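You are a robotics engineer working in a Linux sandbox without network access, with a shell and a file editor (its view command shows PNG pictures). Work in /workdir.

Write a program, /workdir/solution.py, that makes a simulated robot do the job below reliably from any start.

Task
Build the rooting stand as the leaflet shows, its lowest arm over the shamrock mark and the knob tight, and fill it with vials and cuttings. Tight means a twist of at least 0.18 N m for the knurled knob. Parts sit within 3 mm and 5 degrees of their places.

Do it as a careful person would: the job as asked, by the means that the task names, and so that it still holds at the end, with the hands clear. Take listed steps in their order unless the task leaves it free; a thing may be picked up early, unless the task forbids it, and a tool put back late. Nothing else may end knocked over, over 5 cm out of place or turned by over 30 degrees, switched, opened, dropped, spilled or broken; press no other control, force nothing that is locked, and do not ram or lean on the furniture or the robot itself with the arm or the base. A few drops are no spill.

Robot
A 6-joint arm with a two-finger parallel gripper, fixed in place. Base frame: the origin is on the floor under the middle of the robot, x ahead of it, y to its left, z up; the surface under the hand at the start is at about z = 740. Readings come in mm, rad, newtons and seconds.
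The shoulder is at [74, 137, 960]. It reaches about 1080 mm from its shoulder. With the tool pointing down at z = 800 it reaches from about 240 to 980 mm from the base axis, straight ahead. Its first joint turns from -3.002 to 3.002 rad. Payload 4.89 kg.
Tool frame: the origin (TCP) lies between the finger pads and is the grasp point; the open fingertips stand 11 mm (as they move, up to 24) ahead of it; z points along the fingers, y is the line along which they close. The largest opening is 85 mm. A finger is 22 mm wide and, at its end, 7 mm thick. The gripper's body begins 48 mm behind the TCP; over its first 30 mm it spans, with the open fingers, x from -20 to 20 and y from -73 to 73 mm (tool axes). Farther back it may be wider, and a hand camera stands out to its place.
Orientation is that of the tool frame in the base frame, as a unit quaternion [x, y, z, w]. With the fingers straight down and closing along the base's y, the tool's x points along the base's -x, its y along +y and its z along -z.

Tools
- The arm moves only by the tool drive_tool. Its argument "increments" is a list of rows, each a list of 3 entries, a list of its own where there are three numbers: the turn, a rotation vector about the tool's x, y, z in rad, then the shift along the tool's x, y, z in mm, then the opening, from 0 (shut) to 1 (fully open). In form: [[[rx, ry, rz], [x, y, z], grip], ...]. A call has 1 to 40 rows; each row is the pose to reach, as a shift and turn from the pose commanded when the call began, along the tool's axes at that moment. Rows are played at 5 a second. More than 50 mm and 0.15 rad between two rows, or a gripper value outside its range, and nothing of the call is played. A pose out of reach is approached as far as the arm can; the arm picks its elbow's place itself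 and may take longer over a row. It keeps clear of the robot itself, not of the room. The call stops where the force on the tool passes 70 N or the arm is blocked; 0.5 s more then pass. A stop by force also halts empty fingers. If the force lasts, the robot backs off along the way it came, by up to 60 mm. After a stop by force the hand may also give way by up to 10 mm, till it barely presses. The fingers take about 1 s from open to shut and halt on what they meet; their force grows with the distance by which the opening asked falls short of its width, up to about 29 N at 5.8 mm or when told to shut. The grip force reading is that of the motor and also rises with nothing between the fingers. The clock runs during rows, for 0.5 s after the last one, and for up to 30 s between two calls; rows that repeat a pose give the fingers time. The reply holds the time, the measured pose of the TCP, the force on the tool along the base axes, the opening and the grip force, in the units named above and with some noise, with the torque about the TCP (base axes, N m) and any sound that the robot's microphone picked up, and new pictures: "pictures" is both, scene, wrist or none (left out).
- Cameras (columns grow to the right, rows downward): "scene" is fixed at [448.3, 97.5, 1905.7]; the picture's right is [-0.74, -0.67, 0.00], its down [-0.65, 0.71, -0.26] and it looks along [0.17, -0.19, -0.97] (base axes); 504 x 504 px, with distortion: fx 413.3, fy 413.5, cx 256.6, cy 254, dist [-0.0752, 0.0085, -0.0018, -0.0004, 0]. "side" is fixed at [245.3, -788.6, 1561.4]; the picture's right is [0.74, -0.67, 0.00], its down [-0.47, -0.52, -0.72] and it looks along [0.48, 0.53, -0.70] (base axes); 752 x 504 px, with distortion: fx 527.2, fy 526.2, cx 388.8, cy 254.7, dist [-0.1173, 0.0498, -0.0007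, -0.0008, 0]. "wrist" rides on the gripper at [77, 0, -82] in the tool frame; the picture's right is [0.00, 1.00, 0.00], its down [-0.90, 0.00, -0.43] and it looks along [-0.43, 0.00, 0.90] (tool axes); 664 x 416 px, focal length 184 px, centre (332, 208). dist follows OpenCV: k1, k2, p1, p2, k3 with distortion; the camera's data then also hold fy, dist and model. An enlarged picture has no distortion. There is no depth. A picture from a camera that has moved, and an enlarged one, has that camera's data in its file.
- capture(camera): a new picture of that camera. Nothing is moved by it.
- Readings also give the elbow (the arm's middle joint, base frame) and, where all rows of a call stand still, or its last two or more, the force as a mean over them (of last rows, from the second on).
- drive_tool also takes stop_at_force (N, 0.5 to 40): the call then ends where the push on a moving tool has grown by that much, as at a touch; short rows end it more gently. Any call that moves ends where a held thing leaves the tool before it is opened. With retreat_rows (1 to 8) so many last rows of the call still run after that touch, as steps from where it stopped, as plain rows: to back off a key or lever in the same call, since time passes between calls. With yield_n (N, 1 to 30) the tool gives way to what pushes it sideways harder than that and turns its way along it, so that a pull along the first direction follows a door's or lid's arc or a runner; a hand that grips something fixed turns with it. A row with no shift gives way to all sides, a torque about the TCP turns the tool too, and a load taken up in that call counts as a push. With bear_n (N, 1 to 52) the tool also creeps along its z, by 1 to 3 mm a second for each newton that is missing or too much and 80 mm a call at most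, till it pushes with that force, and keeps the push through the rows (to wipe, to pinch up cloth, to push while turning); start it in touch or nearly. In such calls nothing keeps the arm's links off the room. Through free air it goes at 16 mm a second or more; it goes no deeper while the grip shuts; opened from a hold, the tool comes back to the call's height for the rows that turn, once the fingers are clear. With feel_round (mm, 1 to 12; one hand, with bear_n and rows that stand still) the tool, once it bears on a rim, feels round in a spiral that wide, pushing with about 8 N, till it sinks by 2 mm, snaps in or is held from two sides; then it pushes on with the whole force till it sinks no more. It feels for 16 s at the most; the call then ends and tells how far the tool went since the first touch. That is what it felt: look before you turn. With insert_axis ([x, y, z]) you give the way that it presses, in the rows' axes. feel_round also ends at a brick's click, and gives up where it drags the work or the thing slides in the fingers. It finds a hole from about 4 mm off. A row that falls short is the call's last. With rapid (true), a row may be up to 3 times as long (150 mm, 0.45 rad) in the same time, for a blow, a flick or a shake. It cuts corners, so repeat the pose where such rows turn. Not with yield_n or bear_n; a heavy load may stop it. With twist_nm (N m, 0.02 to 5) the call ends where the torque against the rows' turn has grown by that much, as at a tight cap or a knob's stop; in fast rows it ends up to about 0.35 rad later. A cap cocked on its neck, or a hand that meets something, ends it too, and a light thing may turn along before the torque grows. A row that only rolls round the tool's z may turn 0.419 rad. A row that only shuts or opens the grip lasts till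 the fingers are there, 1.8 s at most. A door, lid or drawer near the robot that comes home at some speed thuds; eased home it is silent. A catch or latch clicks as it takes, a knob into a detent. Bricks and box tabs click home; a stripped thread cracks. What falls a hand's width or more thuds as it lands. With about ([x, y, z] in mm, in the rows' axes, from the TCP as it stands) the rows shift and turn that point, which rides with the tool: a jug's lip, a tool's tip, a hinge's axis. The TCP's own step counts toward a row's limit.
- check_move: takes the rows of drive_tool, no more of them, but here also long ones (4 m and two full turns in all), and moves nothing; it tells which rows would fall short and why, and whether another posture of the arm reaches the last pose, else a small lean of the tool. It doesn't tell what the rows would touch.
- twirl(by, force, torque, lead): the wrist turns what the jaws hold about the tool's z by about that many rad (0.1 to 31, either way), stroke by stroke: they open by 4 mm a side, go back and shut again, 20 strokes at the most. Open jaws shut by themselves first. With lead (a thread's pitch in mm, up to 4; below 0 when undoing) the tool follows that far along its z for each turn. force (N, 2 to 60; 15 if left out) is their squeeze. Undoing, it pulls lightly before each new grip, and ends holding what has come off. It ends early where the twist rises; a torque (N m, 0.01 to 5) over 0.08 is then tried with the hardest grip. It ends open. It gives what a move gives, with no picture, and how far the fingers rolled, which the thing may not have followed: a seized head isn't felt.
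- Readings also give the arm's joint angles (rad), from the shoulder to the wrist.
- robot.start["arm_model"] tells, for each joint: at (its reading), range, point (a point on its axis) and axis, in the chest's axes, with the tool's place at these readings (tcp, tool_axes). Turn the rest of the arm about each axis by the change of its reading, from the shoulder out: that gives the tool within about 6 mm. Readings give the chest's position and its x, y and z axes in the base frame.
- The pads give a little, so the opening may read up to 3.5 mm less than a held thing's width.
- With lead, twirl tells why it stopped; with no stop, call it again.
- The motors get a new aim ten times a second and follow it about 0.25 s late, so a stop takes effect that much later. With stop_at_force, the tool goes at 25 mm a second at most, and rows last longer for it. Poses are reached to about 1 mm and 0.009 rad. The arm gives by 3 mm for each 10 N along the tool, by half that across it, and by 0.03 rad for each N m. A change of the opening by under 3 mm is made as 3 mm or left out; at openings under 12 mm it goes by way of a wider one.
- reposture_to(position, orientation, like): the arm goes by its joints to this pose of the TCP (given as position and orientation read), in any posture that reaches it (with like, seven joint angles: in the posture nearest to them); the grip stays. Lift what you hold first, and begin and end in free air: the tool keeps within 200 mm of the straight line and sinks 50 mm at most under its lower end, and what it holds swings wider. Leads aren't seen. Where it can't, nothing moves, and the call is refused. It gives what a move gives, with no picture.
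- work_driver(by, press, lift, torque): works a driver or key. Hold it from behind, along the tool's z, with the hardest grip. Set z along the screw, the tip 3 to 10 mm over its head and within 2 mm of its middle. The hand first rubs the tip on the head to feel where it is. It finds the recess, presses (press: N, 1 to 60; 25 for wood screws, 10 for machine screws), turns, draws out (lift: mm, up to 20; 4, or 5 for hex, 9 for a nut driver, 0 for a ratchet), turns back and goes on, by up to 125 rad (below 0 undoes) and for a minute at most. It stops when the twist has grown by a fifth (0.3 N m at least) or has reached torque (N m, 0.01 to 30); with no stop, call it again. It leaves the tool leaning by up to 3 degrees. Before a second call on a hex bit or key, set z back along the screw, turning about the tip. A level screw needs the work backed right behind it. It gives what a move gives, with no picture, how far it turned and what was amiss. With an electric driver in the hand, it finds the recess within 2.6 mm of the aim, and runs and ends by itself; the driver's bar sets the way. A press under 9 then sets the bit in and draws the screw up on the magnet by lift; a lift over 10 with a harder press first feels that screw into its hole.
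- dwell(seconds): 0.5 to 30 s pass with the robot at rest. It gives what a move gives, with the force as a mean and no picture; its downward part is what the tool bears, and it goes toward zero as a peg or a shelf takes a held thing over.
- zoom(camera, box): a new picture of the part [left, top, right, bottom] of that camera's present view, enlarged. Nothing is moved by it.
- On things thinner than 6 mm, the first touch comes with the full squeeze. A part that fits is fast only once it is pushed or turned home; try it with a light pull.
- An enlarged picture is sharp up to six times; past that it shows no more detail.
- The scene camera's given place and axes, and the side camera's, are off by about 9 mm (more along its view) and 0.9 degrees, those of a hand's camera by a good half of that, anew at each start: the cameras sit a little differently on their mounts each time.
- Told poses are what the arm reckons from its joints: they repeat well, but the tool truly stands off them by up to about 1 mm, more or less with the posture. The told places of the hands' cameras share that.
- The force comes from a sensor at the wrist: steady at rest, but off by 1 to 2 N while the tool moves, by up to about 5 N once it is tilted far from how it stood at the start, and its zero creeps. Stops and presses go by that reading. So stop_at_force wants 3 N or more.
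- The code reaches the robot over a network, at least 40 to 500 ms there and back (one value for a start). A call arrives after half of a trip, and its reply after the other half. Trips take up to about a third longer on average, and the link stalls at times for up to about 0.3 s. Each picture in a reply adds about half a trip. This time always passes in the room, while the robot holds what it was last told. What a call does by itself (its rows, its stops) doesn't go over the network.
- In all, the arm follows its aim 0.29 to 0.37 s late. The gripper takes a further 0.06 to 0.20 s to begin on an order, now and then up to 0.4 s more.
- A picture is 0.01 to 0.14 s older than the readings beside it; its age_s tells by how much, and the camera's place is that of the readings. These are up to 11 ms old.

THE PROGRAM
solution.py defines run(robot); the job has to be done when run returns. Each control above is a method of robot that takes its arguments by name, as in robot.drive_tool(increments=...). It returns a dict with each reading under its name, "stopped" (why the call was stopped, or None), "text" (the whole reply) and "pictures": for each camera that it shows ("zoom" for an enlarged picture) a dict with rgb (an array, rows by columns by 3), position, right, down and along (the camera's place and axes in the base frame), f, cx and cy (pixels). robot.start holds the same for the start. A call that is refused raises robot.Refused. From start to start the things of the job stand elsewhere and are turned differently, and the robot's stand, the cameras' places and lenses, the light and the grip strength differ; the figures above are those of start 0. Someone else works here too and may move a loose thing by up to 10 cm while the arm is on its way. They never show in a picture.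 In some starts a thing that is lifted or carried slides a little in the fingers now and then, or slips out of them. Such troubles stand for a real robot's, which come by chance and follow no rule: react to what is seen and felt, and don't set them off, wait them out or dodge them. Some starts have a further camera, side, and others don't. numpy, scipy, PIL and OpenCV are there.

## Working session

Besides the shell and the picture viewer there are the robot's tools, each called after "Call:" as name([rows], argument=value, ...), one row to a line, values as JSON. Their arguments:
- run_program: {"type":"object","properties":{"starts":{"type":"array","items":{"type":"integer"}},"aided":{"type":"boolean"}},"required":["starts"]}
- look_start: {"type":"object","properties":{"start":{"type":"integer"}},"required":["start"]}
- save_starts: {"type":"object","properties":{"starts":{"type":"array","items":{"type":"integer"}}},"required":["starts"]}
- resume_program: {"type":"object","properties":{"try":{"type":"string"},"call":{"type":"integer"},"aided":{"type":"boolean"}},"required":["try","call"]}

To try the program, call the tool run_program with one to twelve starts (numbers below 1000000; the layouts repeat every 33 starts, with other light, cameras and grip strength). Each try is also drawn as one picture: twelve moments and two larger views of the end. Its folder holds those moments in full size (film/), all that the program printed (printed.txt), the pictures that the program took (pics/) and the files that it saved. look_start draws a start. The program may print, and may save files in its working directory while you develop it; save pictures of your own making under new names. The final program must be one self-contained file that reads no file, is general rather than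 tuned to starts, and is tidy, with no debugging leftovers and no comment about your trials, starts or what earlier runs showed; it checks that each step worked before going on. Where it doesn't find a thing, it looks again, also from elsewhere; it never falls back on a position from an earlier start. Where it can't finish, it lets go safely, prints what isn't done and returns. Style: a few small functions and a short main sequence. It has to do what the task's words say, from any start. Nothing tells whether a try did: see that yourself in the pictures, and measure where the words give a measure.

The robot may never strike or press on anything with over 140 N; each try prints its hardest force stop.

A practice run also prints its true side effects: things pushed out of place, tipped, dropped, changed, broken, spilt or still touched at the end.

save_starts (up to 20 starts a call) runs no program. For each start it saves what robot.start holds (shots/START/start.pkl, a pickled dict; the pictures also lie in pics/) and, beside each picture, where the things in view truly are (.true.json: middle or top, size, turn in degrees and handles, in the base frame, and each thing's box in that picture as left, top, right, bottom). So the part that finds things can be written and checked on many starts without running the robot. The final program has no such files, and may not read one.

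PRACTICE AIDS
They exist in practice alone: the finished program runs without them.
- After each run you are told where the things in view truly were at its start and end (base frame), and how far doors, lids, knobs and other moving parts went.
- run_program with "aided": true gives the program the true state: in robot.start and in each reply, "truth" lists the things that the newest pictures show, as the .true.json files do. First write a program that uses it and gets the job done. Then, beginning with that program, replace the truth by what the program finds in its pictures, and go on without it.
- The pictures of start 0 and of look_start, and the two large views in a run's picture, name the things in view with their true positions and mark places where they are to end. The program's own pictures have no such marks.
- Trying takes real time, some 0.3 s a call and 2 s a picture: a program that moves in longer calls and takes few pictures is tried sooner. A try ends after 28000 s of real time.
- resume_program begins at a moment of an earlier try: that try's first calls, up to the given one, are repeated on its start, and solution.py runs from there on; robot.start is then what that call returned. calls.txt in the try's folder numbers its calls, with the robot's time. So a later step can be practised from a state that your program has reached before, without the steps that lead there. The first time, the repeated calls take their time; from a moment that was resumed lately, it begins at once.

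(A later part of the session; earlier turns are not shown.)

```bash
cd /workdir; cat dev/p3_see.py dev/p4_find.py
```

```text
# ---------------------------------------------------------------- seeing

# Hue, its tolerance and the least saturation, all measured against the table's grey.
COLOURS = {"brass": (-78, 13, 0.30), "post": (-62, 34, 0.13), "wood": (-55, 17, 0.16), "oak": (-57, 15, 0.16),
           "green": (-150, 28, 0.13), "blue": (137, 35, 0.13), "leaf": (-110, 25, 0.20), "stem": (-102, 30, 0.14),
           "purple": (48, 42, 0.12)}
# The least lightness of what has no colour.
WHITES = {"table": -0.8, "paper": 0.05, "marble": 0.2}


def ramp(value, middle, width):
    return np.clip((value - middle) / width + 0.5, 0, 1)


def tint(rgb):
    level = np.log(rgb + np.float32(4))
    return np.stack([level[..., 0] - level[..., 1], level[..., 2] - level[..., 1], level[..., 1]], -1)


class Camera:
    """The hand camera's place on the tool, and how it sees the table's grey."""

    def __init__(self):
        self.mount = shift(76.7, 0, -81.6) @ turn("y", -25.5) @ turn("z", 90)
        self.grey = np.array([0.0, 0.0, 4.8])


class View:
    """A picture with the tool's pose and the fingers' opening at that moment."""

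    def __init__(self, picture, camera, tool, width):
        self.rgb = cv2.GaussianBlur(picture["rgb"], (0, 0), 0.9)
        self.focal, self.centre = picture["f"], np.array([picture["cx"], picture["cy"]]) - 0.5
        self.camera, self.tool, self.gripper = camera, tool, gripper_solids(width)

    @property
    def pose(self):
        return self.tool @ self.camera.mount

    def project(self, points):
        """Pixels and depths of points."""
        local = (points - self.pose[:3, 3]) @ self.pose[:3, :3]
        depth = np.maximum(local[..., 2], 1)
        return self.focal * local[..., :2] / depth[..., None] + self.centre, depth

    def shows(self, points):
        """Which points lie in the picture and clear of the gripper."""
        pixels, depth = self.project(points)
        shown = (depth > 20) & ((pixels > 4) & (pixels < np.subtract(self.rgb.shape[1::-1], 5))).all(-1)
        for solid in self.gripper:
            corners = self.project(apply(self.tool, solid.corners))[0]
            sides = ConvexHull(corners).equations
            shown[shown] = (pixels[shown] @ sides[:, :2].T + sides[:, 2]).max(-1) > 0
        return shown

    def sample(self, points):
        pixels = self.project(points)[0].astype(np.float32)
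        return cv2.remap(self.rgb, pixels, None, cv2.INTER_LINEAR, borderMode=cv2.BORDER_REPLICATE).astype(np.float32)

    def likeness(self, rgb, colour):
        """From 0 to 1: how well pixels match a named colour."""
        red, blue, light = np.moveaxis(tint(rgb) - self.camera.grey, -1, 0)
        saturation = np.hypot(red, blue)
        if colour in WHITES:
            return ramp(-saturation, -0.17, 0.1) * ramp(light, WHITES[colour], 0.3)
        hue, tolerance, least = COLOURS[colour]
        off = (np.degrees(np.arctan2(blue, red)) - hue + 180) % 360 - 180
        like = ramp(saturation, least, 0.8 * least) * ramp(-abs(off), -tolerance, 0.6 * tolerance)
        return like * (0.5 + 0.5 * ramp(light / 0.2 - off / 6, -0.5, 1.2)) if colour == "oak" else like


def fingertip(width):
    """How far the fingertips stand ahead of the TCP."""
    return np.sqrt(57.15 ** 2 - (width / 2 - 5.1) ** 2) - 32.6


def gripper_solids(width):
    """The two fingers and the palm."""
    tip = fingertip(width)
    return [Solid("", [oblong(13, 5, tip + 2) + [0, side * (width / 2 + 4.2), 0],
                       oblong(15, 10, tip - 45) + [0, side * (width / 2 + 9.2), 0],
                       oblong(22, 25, -60) + [0, side * (width / 4 + 36), 0]])
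            for side in (-1, 1)] + [Solid("", [oblong(22, 45, -46), oblong(30, 45, -80)])]


def contours(shape, eye):
    """Loops that bound a shape seen from eye: each piece's points, outward normals and solid."""
    towards = shape.middle - eye
    across = np.linalg.svd(towards[None])[2][1:]
    pieces = []
    for solid in shape.solids:
        if solid.crisp:
            rays = solid.corners - eye
            flat = rays @ across.T / np.maximum(rays @ towards, 1)[:, None] * 1e5
            hull = cv2.convexHull(flat.astype(np.float32), returnPoints=False)[:, 0]
            pieces.append((solid.corners[np.r_[hull, hull[0]]], solid, None))
    for near, far in shape.holes:
        pieces += [(near, shape.solids[0], far), (far, shape.solids[0], near)]
    for loop, solid, other in pieces:
        points, heading = along(loop, 2.0)
        normals = np.cross(heading, points - eye)
        normals /= np.maximum(norm(normals, axis=1, keepdims=True), 1e-6)
        outward = np.sign(((points - loop.mean(0)) * normals).sum(1, keepdims=True))
        normals *= outward if other is None else -outward
        keep = abs((heading * (points - eye)).sum(1)) < 0.97 * norm(points - eye, axis=1)
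        if solid.colour == "marble":
            keep &= points[:, 2] > 22
        if other is not None:
            through = eye + (points - eye) * (other[0, 2] - eye[2]) / (points[:, 2:] - eye[2])
            keep &= np.array([cv2.pointPolygonTest(other[:, :2].astype(np.float32), p, True) > -0.05
                              for p in through[:, :2]])
        for piece in shape.solids:
            if piece is not solid:
                alike = piece.colour == solid.colour
                keep &= piece.crossing(eye, points, 0.5 if alike else -0.1) > (1e6 if alike else 1)
        yield points[keep], normals[keep], solid


def unhidden(view, points, others):
    """Which points no other thing hides."""
    eye, clear = view.pose[:3, 3], view.shows(points)
    for other in others:
        rays, towards = points[clear] - eye, other.middle - eye
        near = clear.copy()
        near[clear] = (rays @ towards) ** 2 > (towards @ towards - other.shape.radius ** 2) * (rays ** 2).sum(1)
        if near.any():
            local = apply(inv(other.pose), np.vstack([eye, points[near]]))
            clear[near] = np.min([solid.crossing(local[0], local[1:], 0.7) for solid in other.shape.solids], 0) > 1
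    return clear


def find_edges(view, points, normals, colour, reach):
    """How far out along the normals a colour (any, for None) ends, how sure that is, and a pixel's size."""
    pixel = view.project(points)[1] / view.focal
    step = np.maximum(reach / 9, 0.8 * pixel)
    offsets = np.arange(-13, 14) * step[:, None]
    rgb = view.sample(points[:, None] + offsets[..., None] * normals[:, None])
    slope = norm(rgb[:, 4:-2] - rgb[:, 2:-4], axis=-1)
    gate = np.ones_like(slope)
    if colour:
        like = view.likeness(rgb, colour)
        inside, outside = np.maximum(like[:, :-6], like[:, 1:-5]), np.minimum(like[:, 6:], like[:, 5:-1])
        gate = inside * (1 - (0.85 if colour in ("wood", *WHITES) else 1) * outside)
    window = np.exp(-0.5 * (offsets[:, 3:-3] / np.maximum(reach, 2.5 * pixel)[:, None]) ** 2)
    rows, best = np.arange(len(points)), (np.sqrt(slope) * gate * window)[:, 1:-1].argmax(1) + 1
    before, at, after = (slope[rows, best + k] for k in (-1, 0, 1))
    fraction = np.clip(0.5 * (after - before) / np.maximum(2 * at - before - after, 1e-3), -0.7, 0.7)
    return (best - 10 + fraction) * step, ramp(gate[rows, best], 0.25, 0.5) * ramp(at, 5, 6), pixel


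def measure(thing, view, others, reach, coloured=True):
    """The thing's expected outline in a view against the picture: points, normals, offsets, sureness, pixel size."""
    found = [np.zeros((0, 9))]
    if view.project(thing.middle)[1] > 20:
        for points, normals, solid in contours(thing.shape, apply(inv(thing.pose), view.pose[:3, 3])[0]):
            points, normals = apply(thing.pose, points), normals @ thing.pose[:3, :3].T
            seen = unhidden(view, points, others)
            if seen.any():
                edges = find_edges(view, points[seen], normals[seen], solid.colour if coloured else None, reach)
                found.append(np.column_stack([points[seen], normals[seen], *edges]))
    found = np.vstack(found)
    return found[:, :3], found[:, 3:6], *found[:, 6:].T


def leverage(frame, points, normals):
    """How far small shifts and turns about a frame's axes move points along their normals."""
    normals = normals @ frame[:3, :3]
    return np.c_[normals, np.cross(apply(inv(frame), points), normals)]


def solve(rows, offsets, sure, pixel, reach, slack, moved):
    """Robust least squares for the step that explains the offsets, held back by slack."""
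    noise, step = 4 * np.hypot(0.5 * pixel, 0.1), np.zeros(len(slack))
    for scale in (0.7, 0.35, 0.2):
        misfit = (offsets - rows @ step) / np.maximum(scale * reach, 0.35 * noise)
        weighted = rows.T * sure / (1 + misfit ** 2) ** 2 / noise ** 2
        step = np.linalg.solve(weighted @ rows + np.diag(slack ** -2), weighted @ offsets - moved / slack ** 2)
    return step


def agreement(offsets, sure, pixel):
    return (sure * np.exp(-0.5 * (offsets / np.hypot(pixel, 0.5)) ** 2)).sum() / max(len(sure), 25)


def in_place(thing, view, others):
    """Whether a view shows a thing just where it is thought to be, by its colour or, in glare, by its outline."""
    others = [other for other in others if other is not thing]
    return (agreement(*measure(thing, view, others, 1.5)[2:]) > 0.3
            or agreement(*measure(thing, view, others, 4, coloured=False)[2:]) > 0.42)


def fit(thing, views, slack, others=(), reaches=(8, 4, 2, 1), riders=(), held=False):
    """Moves a thing, and what rides on it, until the outlines match the views; the match is its support.

    slack tells how freely it may shift (mm) and turn (degrees) about its middle, along the base's axes.
    For a held thing these are the tool's axes, and its pose is the one in the last view.
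    """
    slack, moved, group = np.r_[slack[:3], np.radians(slack[3:])], np.zeros(6), (thing, *riders)
    for reach in (*reaches, reaches[-1]):
        frame, found = shift(*thing.middle), []
        if held:
            frame[:3, :3] = views[-1].tool[:3, :3]
        for view, part in itertools.product(views, group):
            carry = view.tool @ inv(views[-1].tool) if held else np.eye(4)
            screens = [other for other in dict.fromkeys((*others, *group)) if other is not part]
            points, normals, *edges = measure(Thing(part.kind, carry @ part.pose), view, screens, reach)
            found.append(np.column_stack([leverage(carry @ frame, points, normals), *edges]))
        found = np.vstack(found)
        step = solve(found[:, :6], *found[:, 6:].T, reach, slack, moved)
        moved += step
        for part in group:
            part.pose = frame @ screw(step) @ inv(frame) @ part.pose
    thing.support = agreement(*found[:, 6:].T)
    return thing


def calibrate(camera, foot, views):
    """Finds the camera's true place on the tool together with the foot's pose."""
    slack, moved = np.r_[[8] * 3, [0.02] * 3, 30, 30, 3, 1e-4, 1e-4, 0.5], np.zeros(12)
    for reach in (16, 12, 8, 5, 3, 2, 1, 1):
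        found = []
        for view in views:
            points, normals, *edges = measure(foot, view, (), reach)
            found.append(np.column_stack([-leverage(view.pose, points, normals),
                                          leverage(foot.pose, points, normals), *edges]))
        found = np.vstack(found)
        step = solve(found[:, :12], *found[:, 12:].T, reach, slack, moved)
        camera.mount, foot.pose, moved = camera.mount @ screw(step[:6]), foot.pose @ screw(step[6:]), moved + step
    foot.support = agreement(*found[:, 12:].T)


# ---------------------------------------------------------------- finding things

# The ways in which each kind can rest on a table, as tilts of its axis.
RESTS = {"foot": (0,), "tall rack": (0,), "low rack": (0,), "arm": (0,), "collar": (0, 180), "washer": (0,), "sleeve": (0, 90),
         "spacer": (0, 90), "knob": (0, 90, 180), "vial": (0, 87)}
ON_TABLE, FREE = (15, 15, 0.3, 0.3, 0.3, 15), (8, 8, 8, 15, 15, 15)
CELL = 3.0


def vote(views, points, colour, screens=()):
    """The share of the views that show a colour at the points."""
    total, count = np.zeros((2, *points.shape[:-1]), np.float32)
    for view in views:
        shown = unhidden(view, points, screens)
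        if shown.any():
            total[shown] += view.likeness(view.sample(points)[shown], colour)
            count += shown
    return total / np.maximum(count, min(2, len(views)))


def shows_leaves(views, thing):
    """Whether the thing is an upright cutting whose leaves the views show."""
    leaves = apply(thing.pose, np.outer((25, 30, 35, 40), UP))[None]
    return thing.kind in CUTTINGS and thing.pose[2, 2] > 0.5 and vote(views, leaves, thing.shape.solids[-1].colour).mean() > 0.8


class Patch:
    """A square of the table's plane as some views show it."""

    def __init__(self, views, centre, radius, level, screens=()):
        steps = np.arange(-radius, radius, CELL)
        self.views, self.level, self.screens = views, level, screens
        self.points = np.stack(np.broadcast_arrays(centre[0] + steps, centre[1] + steps[:, None], level), -1)
        self.grey = vote(views, self.points, "table", screens)
        self.table = ndimage.uniform_filter(self.grey, int(150 / CELL)) > 0.2

    def votes(self, colour, height, known=()):
        return vote(self.views, self.points + height * UP, colour, [*self.screens, *known])

    def peaks(self, answers, least):
        """Places on the table where a stack of answers peaks, each with the layer that peaks there."""
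        best = answers.max(0) * self.table
        tops = np.argwhere((best == ndimage.maximum_filter(best, int(33 / CELL))) & (best > least))
        return [(self.points[i, j], answers[:, i, j].argmax()) for i, j in tops[np.argsort(-best[tuple(tops.T)])[:10]]]

    def blobs(self, colour, heights, known=()):
        """Places above the table where the views agree on a spot of some colour that is none of the known things."""
        votes = np.array([self.votes(colour, height, known) ** 2 for height in heights])
        answers = ndimage.gaussian_filter(votes, (0, 2, 2)) - ndimage.gaussian_filter(votes, (0, 8, 8))
        return [place + heights[k] * UP for place, k in self.peaks(answers, 0.12)]


def stencil(points):
    """A filter that answers to a patch with this outline."""
    half = int(abs(points[:, :2]).max() / CELL) + 4
    patch = np.zeros((2 * half + 1,) * 2, np.uint8)
    cv2.fillConvexPoly(patch, cv2.convexHull(np.round(points[:, :2] / CELL + half).astype(np.int32)), 1)
    border = cv2.dilate(patch, np.ones((5, 5), np.uint8)) - patch
    return patch / patch.sum() - border / border.sum()


def resting(kind, tilt):
    """The pose of a thing that rests at a tilt with its middle over the origin; leaves give way."""
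    shape = SHAPES[kind]
    pose = turn("x", tilt) @ shift(*-shape.middle)
    return shift(z=-min(apply(pose, solid.corners)[:, 2].min() for solid in shape.solids if solid.crisp)) @ pose


def guess_resting(kind, patch):
    """Rough poses for things of a kind that rest on the table."""
    shape = SHAPES[kind]
    for tilt in RESTS[kind]:
        rest = resting(kind, tilt)
        body = apply(rest, shape.solids[0].corners if tilt % 180 == 0 else shape.cloud)
        votes = patch.votes(shape.colour, 0.8 * body[:, 2].max())
        yaws = range(0, 180, 10) if shape.high[0] > 80 or tilt % 180 else [0]
        answers = np.array([cv2.filter2D(votes, -1, stencil(apply(turn("z", yaw), body))) for yaw in yaws])
        for place, k in patch.peaks(answers, 0.3):
            spins = (0, 180) if kind == "arm" or (tilt % 180 and kind in ("vial", "knob")) else (0,)
            for spin, slide in itertools.product(spins, (0, -25, 25) if kind in RACKS else (0,)):
                yield Thing(kind, shift(*place) @ turn("z", yaws[k] + spin) @ shift(slide) @ rest)


def guess_fallen(kind, patch, heights, known):
    """Rough poses for things that may lie anyhow after a fall: those that best fill each spot of their colour."""
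    shape = SHAPES[kind]
    body = CHANCE.choice(shape.cloud[shape.solids[0].depth(shape.cloud) < 1], 48) - shape.middle
    probes = body + np.multiply.outer((-2, 5), np.sign(body) * (abs(body) > 0.7 * abs(body).max(0)))
    for place in patch.blobs(shape.colour, heights, known)[:6]:
        poses = shift(*place)[None]
        for size in np.geomspace(1, 0.06, 9):
            moves = CHANCE.normal(size=(600, 6)) * np.repeat((0.3 * size * shape.radius, 2 * size ** 1.5), 3)
            poses = np.vstack([poses, poses[np.arange(600) % len(poses)] @ screw(moves)])
            within, around = (vote(patch.views, apply(poses, points), shape.colour, known) for points in probes)
            poses = poses[np.argsort((0.5 * around ** 2 - within ** 2).mean(1))[:15]]
        for flip, roll in itertools.product((0, 180), (0, -20, 20)):
            yield Thing(kind, poses[0] @ turn("y", flip) @ turn("x", roll) @ shift(*-shape.middle), odd=True)


def guess_cuttings(kind, patch, heights=range(12, 110, 16), known=()):
    """Rough poses for cuttings in any position: leaves first, then the cork and stem that go with them."""
    colour, views = SHAPES[kind].solids[-1].colour, patch.views
    yaw, tilt = np.array([(yaw, tilt) for tilt in range(0, 121, 8)
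                          for yaw in np.linspace(0, 360, 1 + int(45 * np.sin(np.radians(tilt))), endpoint=False)]).T
    turns = turn("z", yaw) @ turn("y", tilt)
    cork = np.vstack([circle(9, -3)[:-1:6], circle(9, 3)[3::6], np.outer([-12, 0], UP)])
    stem, leaves = np.outer(np.arange(-36, -19, 4), UP), np.outer(np.arange(18, 50, 4), UP)
    for place in patch.blobs(colour, heights, known):
        poses = np.vstack([shift(*place) @ turns @ shift(z=-way) for way in (24, 32, 40, 48)])
        poses = poses[poses[:, 2, 3] > patch.level + 8]
        for _ in range(2):
            corks = vote(views, apply(poses, cork), "oak", patch.screens).mean(1)
            scores = (corks ** 2 + 0.4 * vote(views, apply(poses, stem), "stem", patch.screens).mean(1)
                      + 0.4 * vote(views, apply(poses, leaves), colour, patch.screens).mean(1))
            best = poses[scores.argmax()]
            near = turns[turns[:, :3, 2] @ best[:3, 2] > 0.9]
            poses = np.vstack([shift(*best[:3, 3] + offset) @ near for offset in itertools.product((-4, 0, 4), repeat=3)])
        yield Thing(kind, best @ shift(z=-7))


def landmarks(views):
    """Places of the features that two views have in common."""
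    sift, marks, found = cv2.SIFT_create(1500, contrastThreshold=0.02), [], [np.zeros((0, 3))]
    for view in views:
        keys, codes = sift.detectAndCompute(cv2.cvtColor(view.rgb, cv2.COLOR_RGB2GRAY), None)
        if len(keys) > 2:
            rays = np.insert((cv2.KeyPoint_convert(keys) - view.centre) / view.focal, 2, 1, axis=1)
            marks.append((view.pose[:3, 3], rays @ view.pose[:3, :3].T / norm(rays, axis=1, keepdims=True), codes))
    for (eye, rays, codes), (other_eye, other_rays, other_codes) in itertools.combinations(marks, 2):
        pairs = [(a.queryIdx, a.trainIdx) for a, b in cv2.BFMatcher().knnMatch(codes, other_codes, 2)
                 if a.distance < 0.8 * b.distance]
        first, second = np.array(pairs, int).reshape(-1, 2).T
        across, between = np.cross(rays[first], other_rays[second]), other_eye - eye
        sine = norm(across, axis=1) + 1e-9
        way = (np.cross(between, other_rays[second]) * across).sum(1) / sine ** 2
        meet = (sine > 0.15) & (abs(across @ between) < 2 * sine) & (way > 100)
        found.append((eye + rays[first] * way[:, None])[meet])
    return np.vstack(found)


def find_leaflet(views, level):
    """The leaning board that carries most of the features above the table, or None."""
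    points, best = landmarks(views) - level * UP, np.zeros((0, 3))
    points = points[(points[:, 2] > 30) & (points[:, 2] < 260)]
    for yaw in range(360):
        lean = turn("z", yaw) @ turn("y", -30)
        local = points @ lean[:3, :3]
        for axis, extent in ((0, 8), (1, 390)) if len(local) else ():
            local = local[np.argsort(local[:, axis])]
            ends = np.searchsorted(local[:, axis], local[:, axis] + extent)
            first = (ends - np.arange(len(ends))).argmax()
            local = local[first:ends[first]]
        if len(local) > len(best):
            best, facing = local, yaw
    if len(best) < 20:
        return None
    place = shift(np.median(best[:, 0]) / np.cos(np.radians(30)), np.percentile(best[:, 1], (1, 99)).mean(), level)
    return fit(Thing("leaflet", turn("z", facing) @ place), views, (2, 30, 0.3, 0.3, 0.3, 1), reaches=(30, 20, 10))


def find_foot(patch, stand=()):
    """The foot's best match on a patch; stand is the foot as last seen, with the parts on it."""
    marks = [("green", [solid.corners.mean(0) for solid in SHAPES["foot"].solids[-3:]])]
    marks += [("oak", apply(inv(stand[0].pose) @ part.pose, np.outer((30, 40, 50), (1, 0, 0)) + 12 * UP))
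              for part in stand if part.kind == "arm"]
    feet = []
    for foot in (*guess_resting("foot", patch), *(Thing("foot", last.pose) for last in stand[:1])):
        poses = foot.pose @ turn("z", np.arange(0, 360, 3))
        scores = sum(vote(patch.views, apply(poses, np.array(points)), colour).mean(1) for colour, points in marks)
        foot.pose = poses[scores.argmax()]
        riders = [Thing(part.kind, foot.pose @ inv(stand[0].pose) @ part.pose) for part in stand[1:]]
        feet.append(fit(foot, patch.views, ON_TABLE, patch.screens, (12, 8, 4, 2, 1), riders))
    return max(feet, key=lambda foot: foot.support, default=None)


def settle(thing, views, others, level, reaches):
    """Fits a loose thing. A cutting leans, and its plug lies on the table unless it is clearly propped up."""
    slack = FREE if thing.odd else ON_TABLE
    height = apply(thing.pose, thing.shape.solids[0].corners)[:, 2].min() - level
    if thing.kind in CUTTINGS and height < 5:
        thing.pose, slack = shift(z=0.5 - height) @ thing.pose, (8, 8, 0.5, 8, 8, 15)
    return fit(thing, views, slack, others, reaches)


def clash(thing, other):
    """Whether two things would take up the same room."""
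    if norm(thing.middle - other.middle) > thing.shape.radius + other.shape.radius:
        return False
    for first, second in ((thing, other), (other, thing)):
        corners = first.shape.solids[0].corners
        if (second.depth(apply(first.pose, (corners + corners.mean(0)) / 2)) > 0.5).mean() > 0.15:
            return True
    return False


def confirm(guesses, patch, known, least):
    """The guesses that the views bear out and that are not known yet, the best matches first."""
    guesses = [fit(thing, patch.views, FREE if thing.odd else ON_TABLE, known, (10, 5, 2, 1))
               for thing in guesses if not any(clash(thing, other) for other in known)]
    found = []
    for thing in sorted(guesses, key=lambda guess: 0.12 * (guess.pose[2, 2] < -0.9) - guess.support):
        if thing.support > least and not any(clash(thing, other) for other in (*known, *found)):
            found.append(settle(thing, patch.views, known, patch.level, (2, 1)))
    return found
```

Call:
run_program(starts=[146,165,166,167,168,169,170,176,179,183,184,177])

```text
start 146: the program ran to its end; ended at 1298 s after 561 calls; force stops 0; side effects: none; picture: runs/065_start146/film.png
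truly, at the start (base frame, mm): marble foot middle [735.0, -323.0, 838.0], turned -126.0 degrees; foot collar middle [648.0, -157.0, 746.0], turned -54.0 degrees; long sleeve middle [903.0, 104.0, 760.0], turned -61.0 degrees; oak arm middle [736.0, -76.0, 746.0], turned -122.0 degrees; spacer ring middle [916.0, -214.0, 748.0], turned -149.0 degrees; oak arm middle [870.0, 6.0, 746.0], turned 122.0 degrees; spacer ring middle [784.0, 84.0, 748.0], turned -38.0 degrees; oak arm middle [977.0, -84.0, 746.0], turned 175.0 degrees; spacer ring middle [546.0, -69.0, 748.0], turned -67.0 degrees; oak arm middle [1087.0, -296.0, 746.0], turned -45.0 degrees; top washer middle [798.0, -196.0, 744.0], turned 180.0 degrees; blue vial middle [573.0, -566.0, 776.0], turned -146.0 degrees; spider plantlet middle [435.0, -418.0, 773.0], turned 62.0 degrees; blue vial middle [362.0, -589.0, 776.0], turned 73.0 degrees; purple cutting middle [277.0, -413.0, 757.0], turned -50.0 degrees; blue vial middle [628.0, -228.0, 776.0], turned -134.0 degrees
truly, at the end (base frame, mm): marble foot middle [735.0, -323.0, 838.0], turned -126.0 degrees; foot collar middle [735.0, -323.0, 772.0], turned 180.0 degrees; long sleeve middle [735.0, -324.0, 798.0], turned -80.0 degrees; oak arm middle [705.0, -301.0, 824.0], turned 144.0 degrees; spacer ring middle [735.0, -323.0, 838.0], turned -163.0 degrees; oak arm middle [713.0, -353.0, 852.0], turned -126.0 degrees; spacer ring middle [734.0, -323.0, 894.0], turned -43.0 degrees; oak arm middle [757.0, -293.0, 908.0], turned 54.0 degrees; spacer ring middle [735.0, -322.0, 866.0], turned -67.0 degrees; oak arm middle [766.0, -345.0, 880.0], turned -36.0 degrees; top washer middle [734.0, -323.0, 918.0], turned 169.0 degrees; blue vial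 middle [778.0, -263.0, 890.0], turned -139.0 degrees; spider plantlet middle [672.0, -279.0, 858.0], turned 28.0 degrees; blue vial middle [796.0, -367.0, 862.0], turned 81.0 degrees; purple cutting middle [689.0, -383.0, 886.0], turned 151.0 degrees; blue vial middle [675.0, -280.0, 806.0], turned 150.0 degrees
twist 0.28 5
The stand is built and filled.

start 165: the program ran to its end; ended at 1439 s after 635 calls; force stops 0; side effects: none; picture: runs/065_start165/film.png
truly, at the start (base frame, mm): marble foot middle [727.0, -58.0, 838.0], turned -95.0 degrees; foot collar middle [753.0, 79.0, 746.0], turned -26.0 degrees; long sleeve middle [625.0, 235.0, 760.0], turned -159.0 degrees; oak arm middle [652.0, 379.0, 746.0], turned 49.0 degrees; spacer ring middle [653.0, -199.0, 748.0], turned -139.0 degrees; oak arm middle [651.0, 142.0, 746.0], turned 140.0 degrees; spacer ring middle [883.0, 138.0, 748.0], turned -52.0 degrees; oak arm middle [874.0, 286.0, 746.0], turned -114.0 degrees; spacer ring middle [808.0, 169.0, 748.0], turned 92.0 degrees; oak arm middle [837.0, 417.0, 746.0], turned 165.0 degrees; top washer middle [861.0, 16.0, 744.0], turned -156.0 degrees; blue vial middle [871.0, -42.0, 776.0], turned 21.0 degrees; spider plantlet middle [715.0, -609.0, 753.0], turned -135.0 degrees; blue vial middle [558.0, -3.0, 776.0], turned -165.0 degrees; purple cutting middle [552.0, -123.0, 754.0], turned 36.0 degrees; blue vial middle [840.0, -181.0, 776.0], turned -146.0 degrees
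truly, at the end (base frame, mm): marble foot middle [727.0, -58.0, 838.0], turned -95.0 degrees; foot collar middle [727.0, -57.0, 772.0], turned -42.0 degrees; long sleeve middle [727.0, -58.0, 798.0], turned -159.0 degrees; oak arm middle [690.0, -55.0, 824.0], turned 175.0 degrees; spacer ring middle [727.0, -58.0, 894.0], turned -132.0 degrees; oak arm middle [765.0, -61.0, 880.0], turned -5.0 degrees; spacer ring middle [727.0, -58.0, 838.0], turned -66.0 degrees; oak arm middle [730.0, -20.0, 908.0], turned 85.0 degrees; spacer ring middle [728.0, -58.0, 866.0], turned 64.0 degrees; oak arm middle [724.0, -95.0, 852.0], turned -94.0 degrees; top washer middle [726.0, -58.0, 918.0], turned -174.0 degrees; blue vial middle [803.0, -64.0, 862.0], turned 33.0 degrees; spider plantlet middle [801.0, -61.0, 914.0], turned -29.0 degrees; blue vial middle [653.0, -53.0, 806.0], turned -134.0 degrees; purple cutting middle [724.0, -132.0, 886.0], turned 21.0 degrees; blue vial middle [722.0, -133.0, 834.0], turned -140.0 degrees
0 collar things are not where they were
twist 0.28 7
The stand is built and filled.

start 166: the program ran to its end; ended at 1746 s after 647 calls; force stops 0; side effects: none; picture: runs/065_start166/film.png
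truly, at the start (base frame, mm): marble foot middle [199.0, 443.0, 838.0], turned 59.0 degrees; foot collar middle [-70.0, 802.0, 746.0], turned -43.0 degrees; long sleeve middle [270.0, 577.0, 760.0], turned -51.0 degrees; oak arm middle [106.0, 772.0, 746.0], turned 134.0 degrees; spacer ring middle [151.0, 678.0, 748.0], turned -129.0 degrees; oak arm middle [36.0, 490.0, 746.0], turned -149.0 degrees; spacer ring middle [283.0, 828.0, 748.0], turned 69.0 degrees; oak arm middle [150.0, 841.0, 746.0], turned -60.0 degrees; spacer ring middle [54.0, 625.0, 748.0], turned 68.0 degrees; oak arm middle [301.0, 964.0, 746.0], turned -161.0 degrees; top washer middle [224.0, 749.0, 744.0], turned -156.0 degrees; blue vial middle [542.0, 185.0, 776.0], turned -3.0 degrees; spider plantlet middle [338.0, 206.0, 754.0], turned 149.0 degrees; blue vial middle [715.0, 416.0, 776.0], turned -77.0 degrees; purple cutting middle [508.0, 477.0, 770.0], turned -124.0 degrees; blue vial middle [383.0, 619.0, 776.0], turned 111.0 degrees
truly, at the end (base frame, mm): marble foot middle [198.0, 443.0, 838.0], turned 60.0 degrees; foot collar middle [199.0, 444.0, 772.0], turned -49.0 degrees; long sleeve middle [199.0, 443.0, 798.0], turned -59.0 degrees; oak arm middle [217.0, 475.0, 852.0], turned 60.0 degrees; spacer ring middle [199.0, 443.0, 866.0], turned -128.0 degrees; oak arm middle [166.0, 462.0, 880.0], turned 149.0 degrees; spacer ring middle [198.0, 444.0, 838.0], turned -11.0 degrees; oak arm middle [231.0, 424.0, 824.0], turned -30.0 degrees; spacer ring middle [198.0, 443.0, 894.0], turned 102.0 degrees; oak arm middle [179.0, 411.0, 908.0], turned -122.0 degrees; top washer middle [199.0, 443.0, 918.0], turned -164.0 degrees; blue vial middle [236.0, 508.0, 834.0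], turned -15.0 degrees; spider plantlet middle [134.0, 480.0, 914.0], turned 114.0 degrees; blue vial middle [264.0, 406.0, 806.0], turned -23.0 degrees; purple cutting middle [233.0, 509.0, 886.0], turned 156.0 degrees; blue vial middle [134.0, 482.0, 862.0], turned 90.0 degrees
1 sleeve things are not where they were
1 sleeve it slipped out
1 sleeve the grip is not free after all
1 sleeve the grip is not free after all
7 spacer it slipped out
twist 0.33 11
16 purple the grip is not free after all
16 purple it did not go home
16 purple the stand is not to be seen
The stand is built and filled.

start 167: the program ran to its end; ended at 1332 s after 595 calls; force stops 0; side effects: none; picture: runs/065_start167/film.png
truly, at the start (base frame, mm): marble foot middle [428.0, 19.0, 838.0], turned 81.0 degrees; foot collar middle [459.0, 217.0, 746.0], turned 21.0 degrees; long sleeve middle [778.0, 168.0, 760.0], turned 93.0 degrees; oak arm middle [547.0, 422.0, 746.0], turned -91.0 degrees; spacer ring middle [694.0, 108.0, 748.0], turned 58.0 degrees; oak arm middle [612.0, 450.0, 746.0], turned -87.0 degrees; spacer ring middle [640.0, 193.0, 748.0], turned 4.0 degrees; oak arm middle [447.0, 370.0, 746.0], turned 113.0 degrees; spacer ring middle [808.0, 444.0, 748.0], turned -91.0 degrees; oak arm middle [723.0, 329.0, 746.0], turned 64.0 degrees; top washer middle [639.0, 143.0, 744.0], turned 178.0 degrees; blue vial middle [737.0, -439.0, 776.0], turned -9.0 degrees; spider plantlet middle [864.0, -446.0, 753.0], turned 113.0 degrees; blue vial middle [441.0, -397.0, 776.0], turned 66.0 degrees; purple cutting middle [533.0, 70.0, 753.0], turned 41.0 degrees; blue vial middle [734.0, -60.0, 776.0], turned 130.0 degrees
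truly, at the end (base frame, mm): marble foot middle [428.0, 19.0, 838.0], turned 83.0 degrees; foot collar middle [428.0, 18.0, 772.0], turned 45.0 degrees; long sleeve middle [428.0, 19.0, 798.0], turned 110.0 degrees; oak arm middle [432.0, 56.0, 852.0], turned 83.0 degrees; spacer ring middle [427.0, 19.0, 866.0], turned 83.0 degrees; oak arm middle [390.0, 24.0, 880.0], turned 173.0 degrees; spacer ring middle [427.0, 19.0, 838.0], turned 1.0 degrees; oak arm middle [423.0, -18.0, 908.0], turned -98.0 degrees; spacer ring middle [428.0, 20.0, 894.0], turned -66.0 degrees; oak arm middle [465.0, 14.0, 824.0], turned -7.0 degrees; top washer middle [428.0, 20.0, 918.0], turned 160.0 degrees; blue vial middle [437.0, 93.0, 834.0], turned -58.0 degrees; spider plantlet middle [353.0, 32.0, 914.0], turned -43.0 degrees; blue vial middle [502.0, 9.0, 806.0], turned 41.0 degrees; purple cutting middle [419.0, -53.0, 942.0], turned 65.0 degrees; blue vial middle [418.0, -56.0, 890.0], turned 128.0 degrees
twist 0.27 5
The stand is built and filled.

start 168: the program ran to its end; ended at 1540 s after 714 calls; force stops 0; side effects: none; picture: runs/065_start168/film.png
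truly, at the start (base frame, mm): marble foot middle [503.0, 463.0, 838.0], turned -49.0 degrees; foot collar middle [159.0, 453.0, 746.0], turned -124.0 degrees; long sleeve middle [385.0, 422.0, 760.0], turned 149.0 degrees; oak arm middle [30.0, 601.0, 746.0], turned -130.0 degrees; spacer ring middle [146.0, 718.0, 748.0], turned 144.0 degrees; oak arm middle [304.0, 787.0, 746.0], turned 151.0 degrees; spacer ring middle [151.0, 627.0, 748.0], turned 130.0 degrees; oak arm middle [9.0, 795.0, 746.0], turned -23.0 degrees; spacer ring middle [66.0, 467.0, 748.0], turned 161.0 degrees; oak arm middle [389.0, 593.0, 746.0], turned -43.0 degrees; top washer middle [301.0, 681.0, 744.0], turned 80.0 degrees; blue vial middle [532.0, 246.0, 776.0], turned 120.0 degrees; spider plantlet middle [800.0, 584.0, 753.0], turned -9.0 degrees; blue vial middle [632.0, 147.0, 776.0], turned 10.0 degrees; purple cutting middle [658.0, 384.0, 770.0], turned 48.0 degrees; blue vial middle [460.0, 329.0, 776.0], turned 109.0 degrees
truly, at the end (base frame, mm): marble foot middle [504.0, 463.0, 838.0], turned -49.0 degrees; foot collar middle [504.0, 463.0, 772.0], turned -135.0 degrees; long sleeve middle [504.0, 463.0, 798.0], turned 136.0 degrees; oak arm middle [475.0, 438.0, 824.0], turned -139.0 degrees; spacer ring middle [504.0, 463.0, 838.0], turned 136.0 degrees; oak arm middle [532.0, 488.0, 880.0], turned 41.0 degrees; spacer ring middle [503.0, 463.0, 866.0], turned 145.0 degrees; oak arm middle [528.0, 435.0, 852.0], turned -49.0 degrees; spacer ring middle [503.0, 463.0, 894.0], turned 156.0 degrees; oak arm middle [479.0, 492.0, 908.0], turned 130.0 degrees; top washer middle [503.0, 463.0, 918.0], turned 58.0 degrees; blue vial middle [560.0, 513.0, 862.0],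 turned 144.0 degrees; spider plantlet middle [557.0, 514.0, 914.0], turned 28.0 degrees; blue vial middle [553.0, 407.0, 834.0], turned 60.0 degrees; purple cutting middle [457.0, 516.0, 942.0], turned -83.0 degrees; blue vial middle [456.0, 520.0, 890.0], turned 127.0 degrees
twist 0.26 7
18 purple the grip is not free after all
18 purple none is to be seen or reached
The stand is built and filled.

start 169: the program ran to its end; ended at 1466 s after 552 calls; force stops 0; side effects: none; picture: runs/065_start169/film.png
truly, at the start (base frame, mm): marble foot middle [388.0, 552.0, 838.0], turned -54.0 degrees; foot collar middle [244.0, 609.0, 746.0], turned -2.0 degrees; long sleeve middle [221.0, 766.0, 760.0], turned 163.0 degrees; oak arm middle [113.0, 834.0, 746.0], turned -60.0 degrees; spacer ring middle [205.0, 467.0, 748.0], turned -103.0 degrees; oak arm middle [92.0, 592.0, 746.0], turned 94.0 degrees; spacer ring middle [466.0, 664.0, 748.0], turned 80.0 degrees; oak arm middle [226.0, 890.0, 746.0], turned -63.0 degrees; spacer ring middle [265.0, 723.0, 748.0], turned 48.0 degrees; oak arm middle [343.0, 966.0, 746.0], turned 148.0 degrees; top washer middle [191.0, 702.0, 744.0], turned 83.0 degrees; blue vial middle [305.0, 346.0, 776.0], turned 163.0 degrees; spider plantlet middle [282.0, 273.0, 757.0], turned 16.0 degrees; blue vial middle [366.0, 357.0, 776.0], turned 135.0 degrees; purple cutting middle [644.0, 362.0, 770.0], turned -135.0 degrees; blue vial middle [773.0, 215.0, 776.0], turned 156.0 degrees
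truly, at the end (base frame, mm): marble foot middle [388.0, 552.0, 838.0], turned -53.0 degrees; foot collar middle [389.0, 552.0, 772.0], turned -21.0 degrees; long sleeve middle [389.0, 551.0, 798.0], turned 177.0 degrees; oak arm middle [411.0, 523.0, 852.0], turned -53.0 degrees; spacer ring middle [389.0, 552.0, 838.0], turned -120.0 degrees; oak arm middle [358.0, 530.0, 824.0], turned -143.0 degrees; spacer ring middle [388.0, 552.0, 894.0], turned 73.0 degrees; oak arm middle [418.0, 575.0, 880.0], turned 37.0 degrees; spacer ring middle [388.0, 553.0, 866.0], turned 60.0 degrees; oak arm middle [365.0, 582.0, 908.0], turned 127.0 degrees; top washer middle [389.0, 552.0, 918.0], turned 55.0 degrees; blue vial middle [343.0, 612.0, 890.0], turned -167.0 degrees; spider plantlet middle [447.0, 595.0, 914.0], turned 130.0 degrees; blue vial middle [447.0, 597.0, 862.0], turned 78.0 degrees; purple cutting middle [341.0, 614.0, 942.0], turned 130.0 degrees; blue vial middle [329.0, 507.0, 806.0], turned -163.0 degrees
twist 0.3 5
The stand is built and filled.

start 170: the program ran to its end; ended at 1525 s after 661 calls; force stops 0; side effects: none; picture: runs/065_start170/film.png
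truly, at the start (base frame, mm): marble foot middle [357.0, 612.0, 838.0], turned -45.0 degrees; foot collar middle [461.0, 680.0, 746.0], turned 76.0 degrees; long sleeve middle [117.0, 665.0, 760.0], turned -66.0 degrees; oak arm middle [-131.0, 773.0, 746.0], turned 147.0 degrees; spacer ring middle [263.0, 452.0, 748.0], turned 3.0 degrees; oak arm middle [23.0, 764.0, 746.0], turned -112.0 degrees; spacer ring middle [-54.0, 857.0, 748.0], turned 167.0 degrees; oak arm middle [126.0, 911.0, 746.0], turned -101.0 degrees; spacer ring middle [150.0, 520.0, 748.0], turned 54.0 degrees; oak arm middle [211.0, 978.0, 746.0], turned -57.0 degrees; top washer middle [276.0, 863.0, 744.0], turned -150.0 degrees; blue vial middle [726.0, 623.0, 776.0], turned -96.0 degrees; spider plantlet middle [489.0, 643.0, 755.0], turned -6.0 degrees; blue vial middle [329.0, 392.0, 776.0], turned 5.0 degrees; purple cutting middle [405.0, 490.0, 757.0], turned -69.0 degrees; blue vial middle [353.0, 456.0, 776.0], turned -176.0 degrees
truly, at the end (base frame, mm): marble foot middle [357.0, 612.0, 838.0], turned -45.0 degrees; foot collar middle [357.0, 611.0, 772.0], turned 160.0 degrees; long sleeve middle [357.0, 611.0, 798.0], turned -61.0 degrees; oak arm middle [331.0, 585.0, 824.0], turned -135.0 degrees; spacer ring middle [356.0, 612.0, 894.0], turned -6.0 degrees; oak arm middle [384.0, 585.0, 852.0], turned -45.0 degrees; spacer ring middle [357.0, 612.0, 838.0], turned -169.0 degrees; oak arm middle [383.0, 638.0, 880.0], turned 45.0 degrees; spacer ring middle [357.0, 612.0, 866.0], turned 46.0 degrees; oak arm middle [331.0, 638.0, 908.0], turned 135.0 degrees; top washer middle [357.0, 612.0, 918.0], turned -142.0 degrees; blue vial middle [305.0, 664.0, 890.0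], turned -99.0 degrees; spider plantlet middle [413.0, 663.0, 914.0], turned 167.0 degrees; blue vial middle [410.0, 560.0, 834.0], turned 34.0 degrees; purple cutting middle [302.0, 664.0, 942.0], turned -175.0 degrees; blue vial middle [411.0, 665.0, 862.0], turned -163.0 degrees
6 arm it slipped out
7 spacer things are not where they were
twist 0.29 5
15 spider things are not where they were
18 purple the grip is not free after all
The stand is built and filled.

start 176: the program ran to its end; ended at 1555 s after 719 calls; force stops 0; side effects: none; picture: runs/065_start176/film.png
truly, at the start (base frame, mm): marble foot middle [352.0, 667.0, 838.0], turned 147.0 degrees; foot collar middle [-39.0, 589.0, 746.0], turned 16.0 degrees; long sleeve middle [174.0, 543.0, 760.0], turned -55.0 degrees; oak arm middle [-57.0, 767.0, 746.0], turned -48.0 degrees; spacer ring middle [267.0, 505.0, 748.0], turned 65.0 degrees; oak arm middle [116.0, 659.0, 746.0], turned -64.0 degrees; spacer ring middle [287.0, 559.0, 748.0], turned 121.0 degrees; oak arm middle [24.0, 927.0, 746.0], turned 44.0 degrees; spacer ring middle [126.0, 775.0, 748.0], turned -129.0 degrees; oak arm middle [231.0, 929.0, 746.0], turned -155.0 degrees; top washer middle [164.0, 864.0, 744.0], turned 59.0 degrees; blue vial middle [700.0, 323.0, 776.0], turned 90.0 degrees; spider plantlet middle [260.0, 460.0, 756.0], turned -88.0 degrees; blue vial middle [438.0, 506.0, 776.0], turned 117.0 degrees; purple cutting middle [670.0, 270.0, 753.0], turned -58.0 degrees; blue vial middle [253.0, 291.0, 776.0], turned -90.0 degrees
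truly, at the end (base frame, mm): marble foot middle [351.0, 667.0, 838.0], turned 148.0 degrees; foot collar middle [351.0, 667.0, 772.0], turned 3.0 degrees; long sleeve middle [351.0, 667.0, 798.0], turned -65.0 degrees; oak arm middle [331.0, 635.0, 880.0], turned -122.0 degrees; spacer ring middle [351.0, 666.0, 838.0], turned 86.0 degrees; oak arm middle [371.0, 699.0, 824.0], turned 58.0 degrees; spacer ring middle [351.0, 667.0, 894.0], turned 139.0 degrees; oak arm middle [320.0, 687.0, 852.0], turned 148.0 degrees; spacer ring middle [352.0, 667.0, 866.0], turned -154.0 degrees; oak arm middle [383.0, 647.0, 908.0], turned -33.0 degrees; top washer middle [351.0, 667.0, 918.0], turned 39.0 degrees; blue vial middle [391.0, 730.0, 806.0], turned 123.0 degrees; spider plantlet middle [393.0, 732.0, 858.0], turned -92.0 degrees; blue vial middle [289.0, 706.0, 834.0], turned 126.0 degrees; purple cutting middle [292.0, 705.0, 886.0], turned -12.0 degrees; blue vial middle [312.0, 604.0, 862.0], turned -121.0 degrees
twist 0.26 13
13 vial it did not go home
13 vial it did not go home
13 vial it did not go home
The stand is built and filled.

start 179: the program ran to its end; ended at 1398 s after 616 calls; force stops 0; side effects: none; picture: runs/065_start179/film.png
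truly, at the start (base frame, mm): marble foot middle [735.0, -323.0, 838.0], turned -126.0 degrees; foot collar middle [648.0, -157.0, 746.0], turned -54.0 degrees; long sleeve middle [903.0, 105.0, 760.0], turned -61.0 degrees; oak arm middle [736.0, -76.0, 746.0], turned -122.0 degrees; spacer ring middle [916.0, -214.0, 748.0], turned -149.0 degrees; oak arm middle [870.0, 6.0, 746.0], turned 122.0 degrees; spacer ring middle [783.0, 84.0, 748.0], turned -38.0 degrees; oak arm middle [977.0, -84.0, 746.0], turned 175.0 degrees; spacer ring middle [546.0, -69.0, 748.0], turned -67.0 degrees; oak arm middle [1087.0, -296.0, 746.0], turned -45.0 degrees; top washer middle [799.0, -196.0, 744.0], turned 180.0 degrees; blue vial middle [573.0, -565.0, 776.0], turned -146.0 degrees; spider plantlet middle [435.0, -418.0, 773.0], turned 62.0 degrees; blue vial middle [362.0, -589.0, 776.0], turned 73.0 degrees; purple cutting middle [277.0, -413.0, 757.0], turned -50.0 degrees; blue vial middle [628.0, -227.0, 776.0], turned -134.0 degrees
truly, at the end (base frame, mm): marble foot middle [735.0, -323.0, 838.0], turned -126.0 degrees; foot collar middle [735.0, -323.0, 772.0], turned 170.0 degrees; long sleeve middle [736.0, -323.0, 798.0], turned 4.0 degrees; oak arm middle [705.0, -300.0, 824.0], turned 144.0 degrees; spacer ring middle [736.0, -322.0, 866.0], turned -162.0 degrees; oak arm middle [714.0, -353.0, 852.0], turned -126.0 degrees; spacer ring middle [736.0, -323.0, 894.0], turned -4.0 degrees; oak arm middle [758.0, -293.0, 908.0], turned 53.0 degrees; spacer ring middle [736.0, -323.0, 838.0], turned -68.0 degrees; oak arm middle [766.0, -345.0, 880.0], turned -37.0 degrees; top washer middle [736.0, -323.0, 918.0], turned 171.0 degrees; blue vial middle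 [780.0, -263.0, 890.0], turned -121.0 degrees; spider plantlet middle [673.0, -278.0, 858.0], turned 28.0 degrees; blue vial middle [692.0, -383.0, 834.0], turned 83.0 degrees; purple cutting middle [689.0, -382.0, 886.0], turned 150.0 degrees; blue vial middle [797.0, -367.0, 862.0], turned -102.0 degrees
twist 0.26 6
The stand is built and filled.

start 183: the program ran to its end; ended at 1473 s after 587 calls; force stops 0; side effects: none; picture: runs/065_start183/film.png
truly, at the start (base frame, mm): marble foot middle [515.0, 567.0, 838.0], turned 44.0 degrees; foot collar middle [375.0, 361.0, 746.0], turned 75.0 degrees; long sleeve middle [345.0, 804.0, 760.0], turned -143.0 degrees; oak arm middle [277.0, 629.0, 746.0], turned 73.0 degrees; spacer ring middle [105.0, 875.0, 748.0], turned 30.0 degrees; oak arm middle [191.0, 527.0, 746.0], turned -132.0 degrees; spacer ring middle [307.0, 497.0, 748.0], turned -71.0 degrees; oak arm middle [124.0, 760.0, 746.0], turned -57.0 degrees; spacer ring middle [334.0, 562.0, 748.0], turned -134.0 degrees; oak arm middle [340.0, 949.0, 746.0], turned 77.0 degrees; top washer middle [665.0, 495.0, 744.0], turned -2.0 degrees; blue vial middle [875.0, 273.0, 776.0], turned 34.0 degrees; spider plantlet middle [693.0, 121.0, 754.0], turned 61.0 degrees; blue vial middle [392.0, 463.0, 776.0], turned -13.0 degrees; purple cutting middle [686.0, 521.0, 753.0], turned -125.0 degrees; blue vial middle [674.0, 77.0, 776.0], turned -91.0 degrees
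truly, at the end (base frame, mm): marble foot middle [515.0, 567.0, 838.0], turned 44.0 degrees; foot collar middle [515.0, 567.0, 772.0], turned 86.0 degrees; long sleeve middle [515.0, 567.0, 798.0], turned -100.0 degrees; oak arm middle [541.0, 593.0, 852.0], turned 44.0 degrees; spacer ring middle [515.0, 567.0, 894.0], turned 38.0 degrees; oak arm middle [489.0, 594.0, 880.0], turned 134.0 degrees; spacer ring middle [514.0, 567.0, 866.0], turned -71.0 degrees; oak arm middle [541.0, 540.0, 824.0], turned -46.0 degrees; spacer ring middle [514.0, 568.0, 838.0], turned -112.0 degrees; oak arm middle [488.0, 541.0, 908.0], turned -137.0 degrees; top washer middle [515.0, 567.0, 918.0], turned -12.0 degrees; blue vial middle [567.0, 513.0, 806.0], turned -65.0 degrees; spider plantlet middle [465.0, 621.0, 914.0], turned -133.0 degrees; blue vial middle [463.0, 621.0, 862.0], turned 11.0 degrees; purple cutting middle [462.0, 518.0, 942.0], turned 76.0 degrees; blue vial middle [569.0, 620.0, 834.0], turned -97.0 degrees
6 arm it slipped out
6 arm it slipped out
twist 0.28 7
The stand is built and filled.

start 184: the program ran to its end; ended at 1303 s after 558 calls; force stops 0; side effects: none; picture: runs/065_start184/film.png
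truly, at the start (base frame, mm): marble foot middle [662.0, -449.0, 838.0], turned 3.0 degrees; foot collar middle [804.0, -218.0, 746.0], turned -139.0 degrees; long sleeve middle [767.0, -140.0, 760.0], turned 79.0 degrees; oak arm middle [586.0, -94.0, 746.0], turned -158.0 degrees; spacer ring middle [724.0, 5.0, 748.0], turned 168.0 degrees; oak arm middle [856.0, -89.0, 746.0], turned -59.0 degrees; spacer ring middle [705.0, -258.0, 748.0], turned -87.0 degrees; oak arm middle [1020.0, -312.0, 746.0], turned -99.0 degrees; spacer ring middle [874.0, -263.0, 748.0], turned 54.0 degrees; oak arm middle [954.0, -213.0, 746.0], turned -124.0 degrees; top washer middle [678.0, -199.0, 744.0], turned -36.0 degrees; blue vial middle [502.0, -332.0, 776.0], turned 74.0 degrees; spider plantlet middle [431.0, -468.0, 753.0], turned 145.0 degrees; blue vial middle [541.0, -771.0, 776.0], turned -17.0 degrees; purple cutting middle [217.0, -491.0, 757.0], turned -22.0 degrees; blue vial middle [304.0, -713.0, 776.0], turned 166.0 degrees
truly, at the end (base frame, mm): marble foot middle [661.0, -450.0, 838.0], turned 5.0 degrees; foot collar middle [661.0, -450.0, 772.0], turned -163.0 degrees; long sleeve middle [661.0, -450.0, 798.0], turned 69.0 degrees; oak arm middle [664.0, -487.0, 824.0], turned -85.0 degrees; spacer ring middle [661.0, -449.0, 866.0], turned 139.0 degrees; oak arm middle [698.0, -446.0, 852.0], turned 5.0 degrees; spacer ring middle [661.0, -449.0, 894.0], turned -14.0 degrees; oak arm middle [623.0, -453.0, 908.0], turned -175.0 degrees; spacer ring middle [662.0, -449.0, 838.0], turned 33.0 degrees; oak arm middle [658.0, -412.0, 880.0], turned 95.0 degrees; top washer middle [661.0, -449.0, 918.0], turned 54.0 degrees; blue vial middle [655.0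, -375.0, 862.0], turned 75.0 degrees; spider plantlet middle [668.0, -521.0, 858.0], turned -74.0 degrees; blue vial middle [667.0, -524.0, 806.0], turned -138.0 degrees; purple cutting middle [736.0, -441.0, 886.0], turned 78.0 degrees; blue vial middle [587.0, -455.0, 890.0], turned 140.0 degrees
twist 0.28 4
The stand is built and filled.

start 177: the program ran to its end; ended at 1681 s after 676 calls; force stops 0; side effects: none; picture: runs/065_start177/film.png
truly, at the start (base frame, mm): marble foot middle [635.0, 230.0, 838.0], turned -90.0 degrees; foot collar middle [478.0, 289.0, 746.0], turned 166.0 degrees; long sleeve middle [681.0, 351.0, 760.0], turned -73.0 degrees; oak arm middle [352.0, 525.0, 746.0], turned 107.0 degrees; spacer ring middle [597.0, 447.0, 748.0], turned -61.0 degrees; oak arm middle [724.0, 466.0, 746.0], turned 3.0 degrees; spacer ring middle [848.0, 489.0, 748.0], turned -152.0 degrees; oak arm middle [575.0, 678.0, 746.0], turned 168.0 degrees; spacer ring middle [573.0, 536.0, 748.0], turned 157.0 degrees; oak arm middle [926.0, 550.0, 746.0], turned 5.0 degrees; top washer middle [726.0, 696.0, 744.0], turned -21.0 degrees; blue vial middle [415.0, 121.0, 776.0], turned -118.0 degrees; spider plantlet middle [764.0, 105.0, 753.0], turned -99.0 degrees; blue vial middle [766.0, 191.0, 776.0], turned 145.0 degrees; purple cutting middle [567.0, -189.0, 756.0], turned 89.0 degrees; blue vial middle [528.0, -220.0, 776.0], turned 46.0 degrees
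truly, at the end (base frame, mm): marble foot middle [635.0, 230.0, 838.0], turned -89.0 degrees; foot collar middle [635.0, 231.0, 772.0], turned 137.0 degrees; long sleeve middle [635.0, 230.0, 798.0], turned 134.0 degrees; oak arm middle [597.0, 229.0, 824.0], turned -179.0 degrees; spacer ring middle [635.0, 230.0, 866.0], turned -83.0 degrees; oak arm middle [672.0, 231.0, 880.0], turned 1.0 degrees; spacer ring middle [635.0, 229.0, 894.0], turned -157.0 degrees; oak arm middle [636.0, 192.0, 852.0], turned -89.0 degrees; spacer ring middle [635.0, 230.0, 838.0], turned 125.0 degrees; oak arm middle [634.0, 267.0, 908.0], turned 91.0 degrees; top washer middle [635.0, 229.0, 918.0], turned -41.0 degrees; blue vial middle [633.0, 304.0, 890.0], turned -121.0 degrees; spider plantlet middle [709.0, 234.0, 914.0], turned -11.0 degrees; blue vial middle [710.0, 232.0, 862.0], turned -174.0 degrees; purple cutting middle [640.0, 157.0, 886.0], turned 32.0 degrees; blue vial middle [637.0, 155.0, 834.0], turned 12.0 degrees
2 arm it slipped out
twist 0.26 5
17 spider the grip is not free after all
The stand is built and filled.
```

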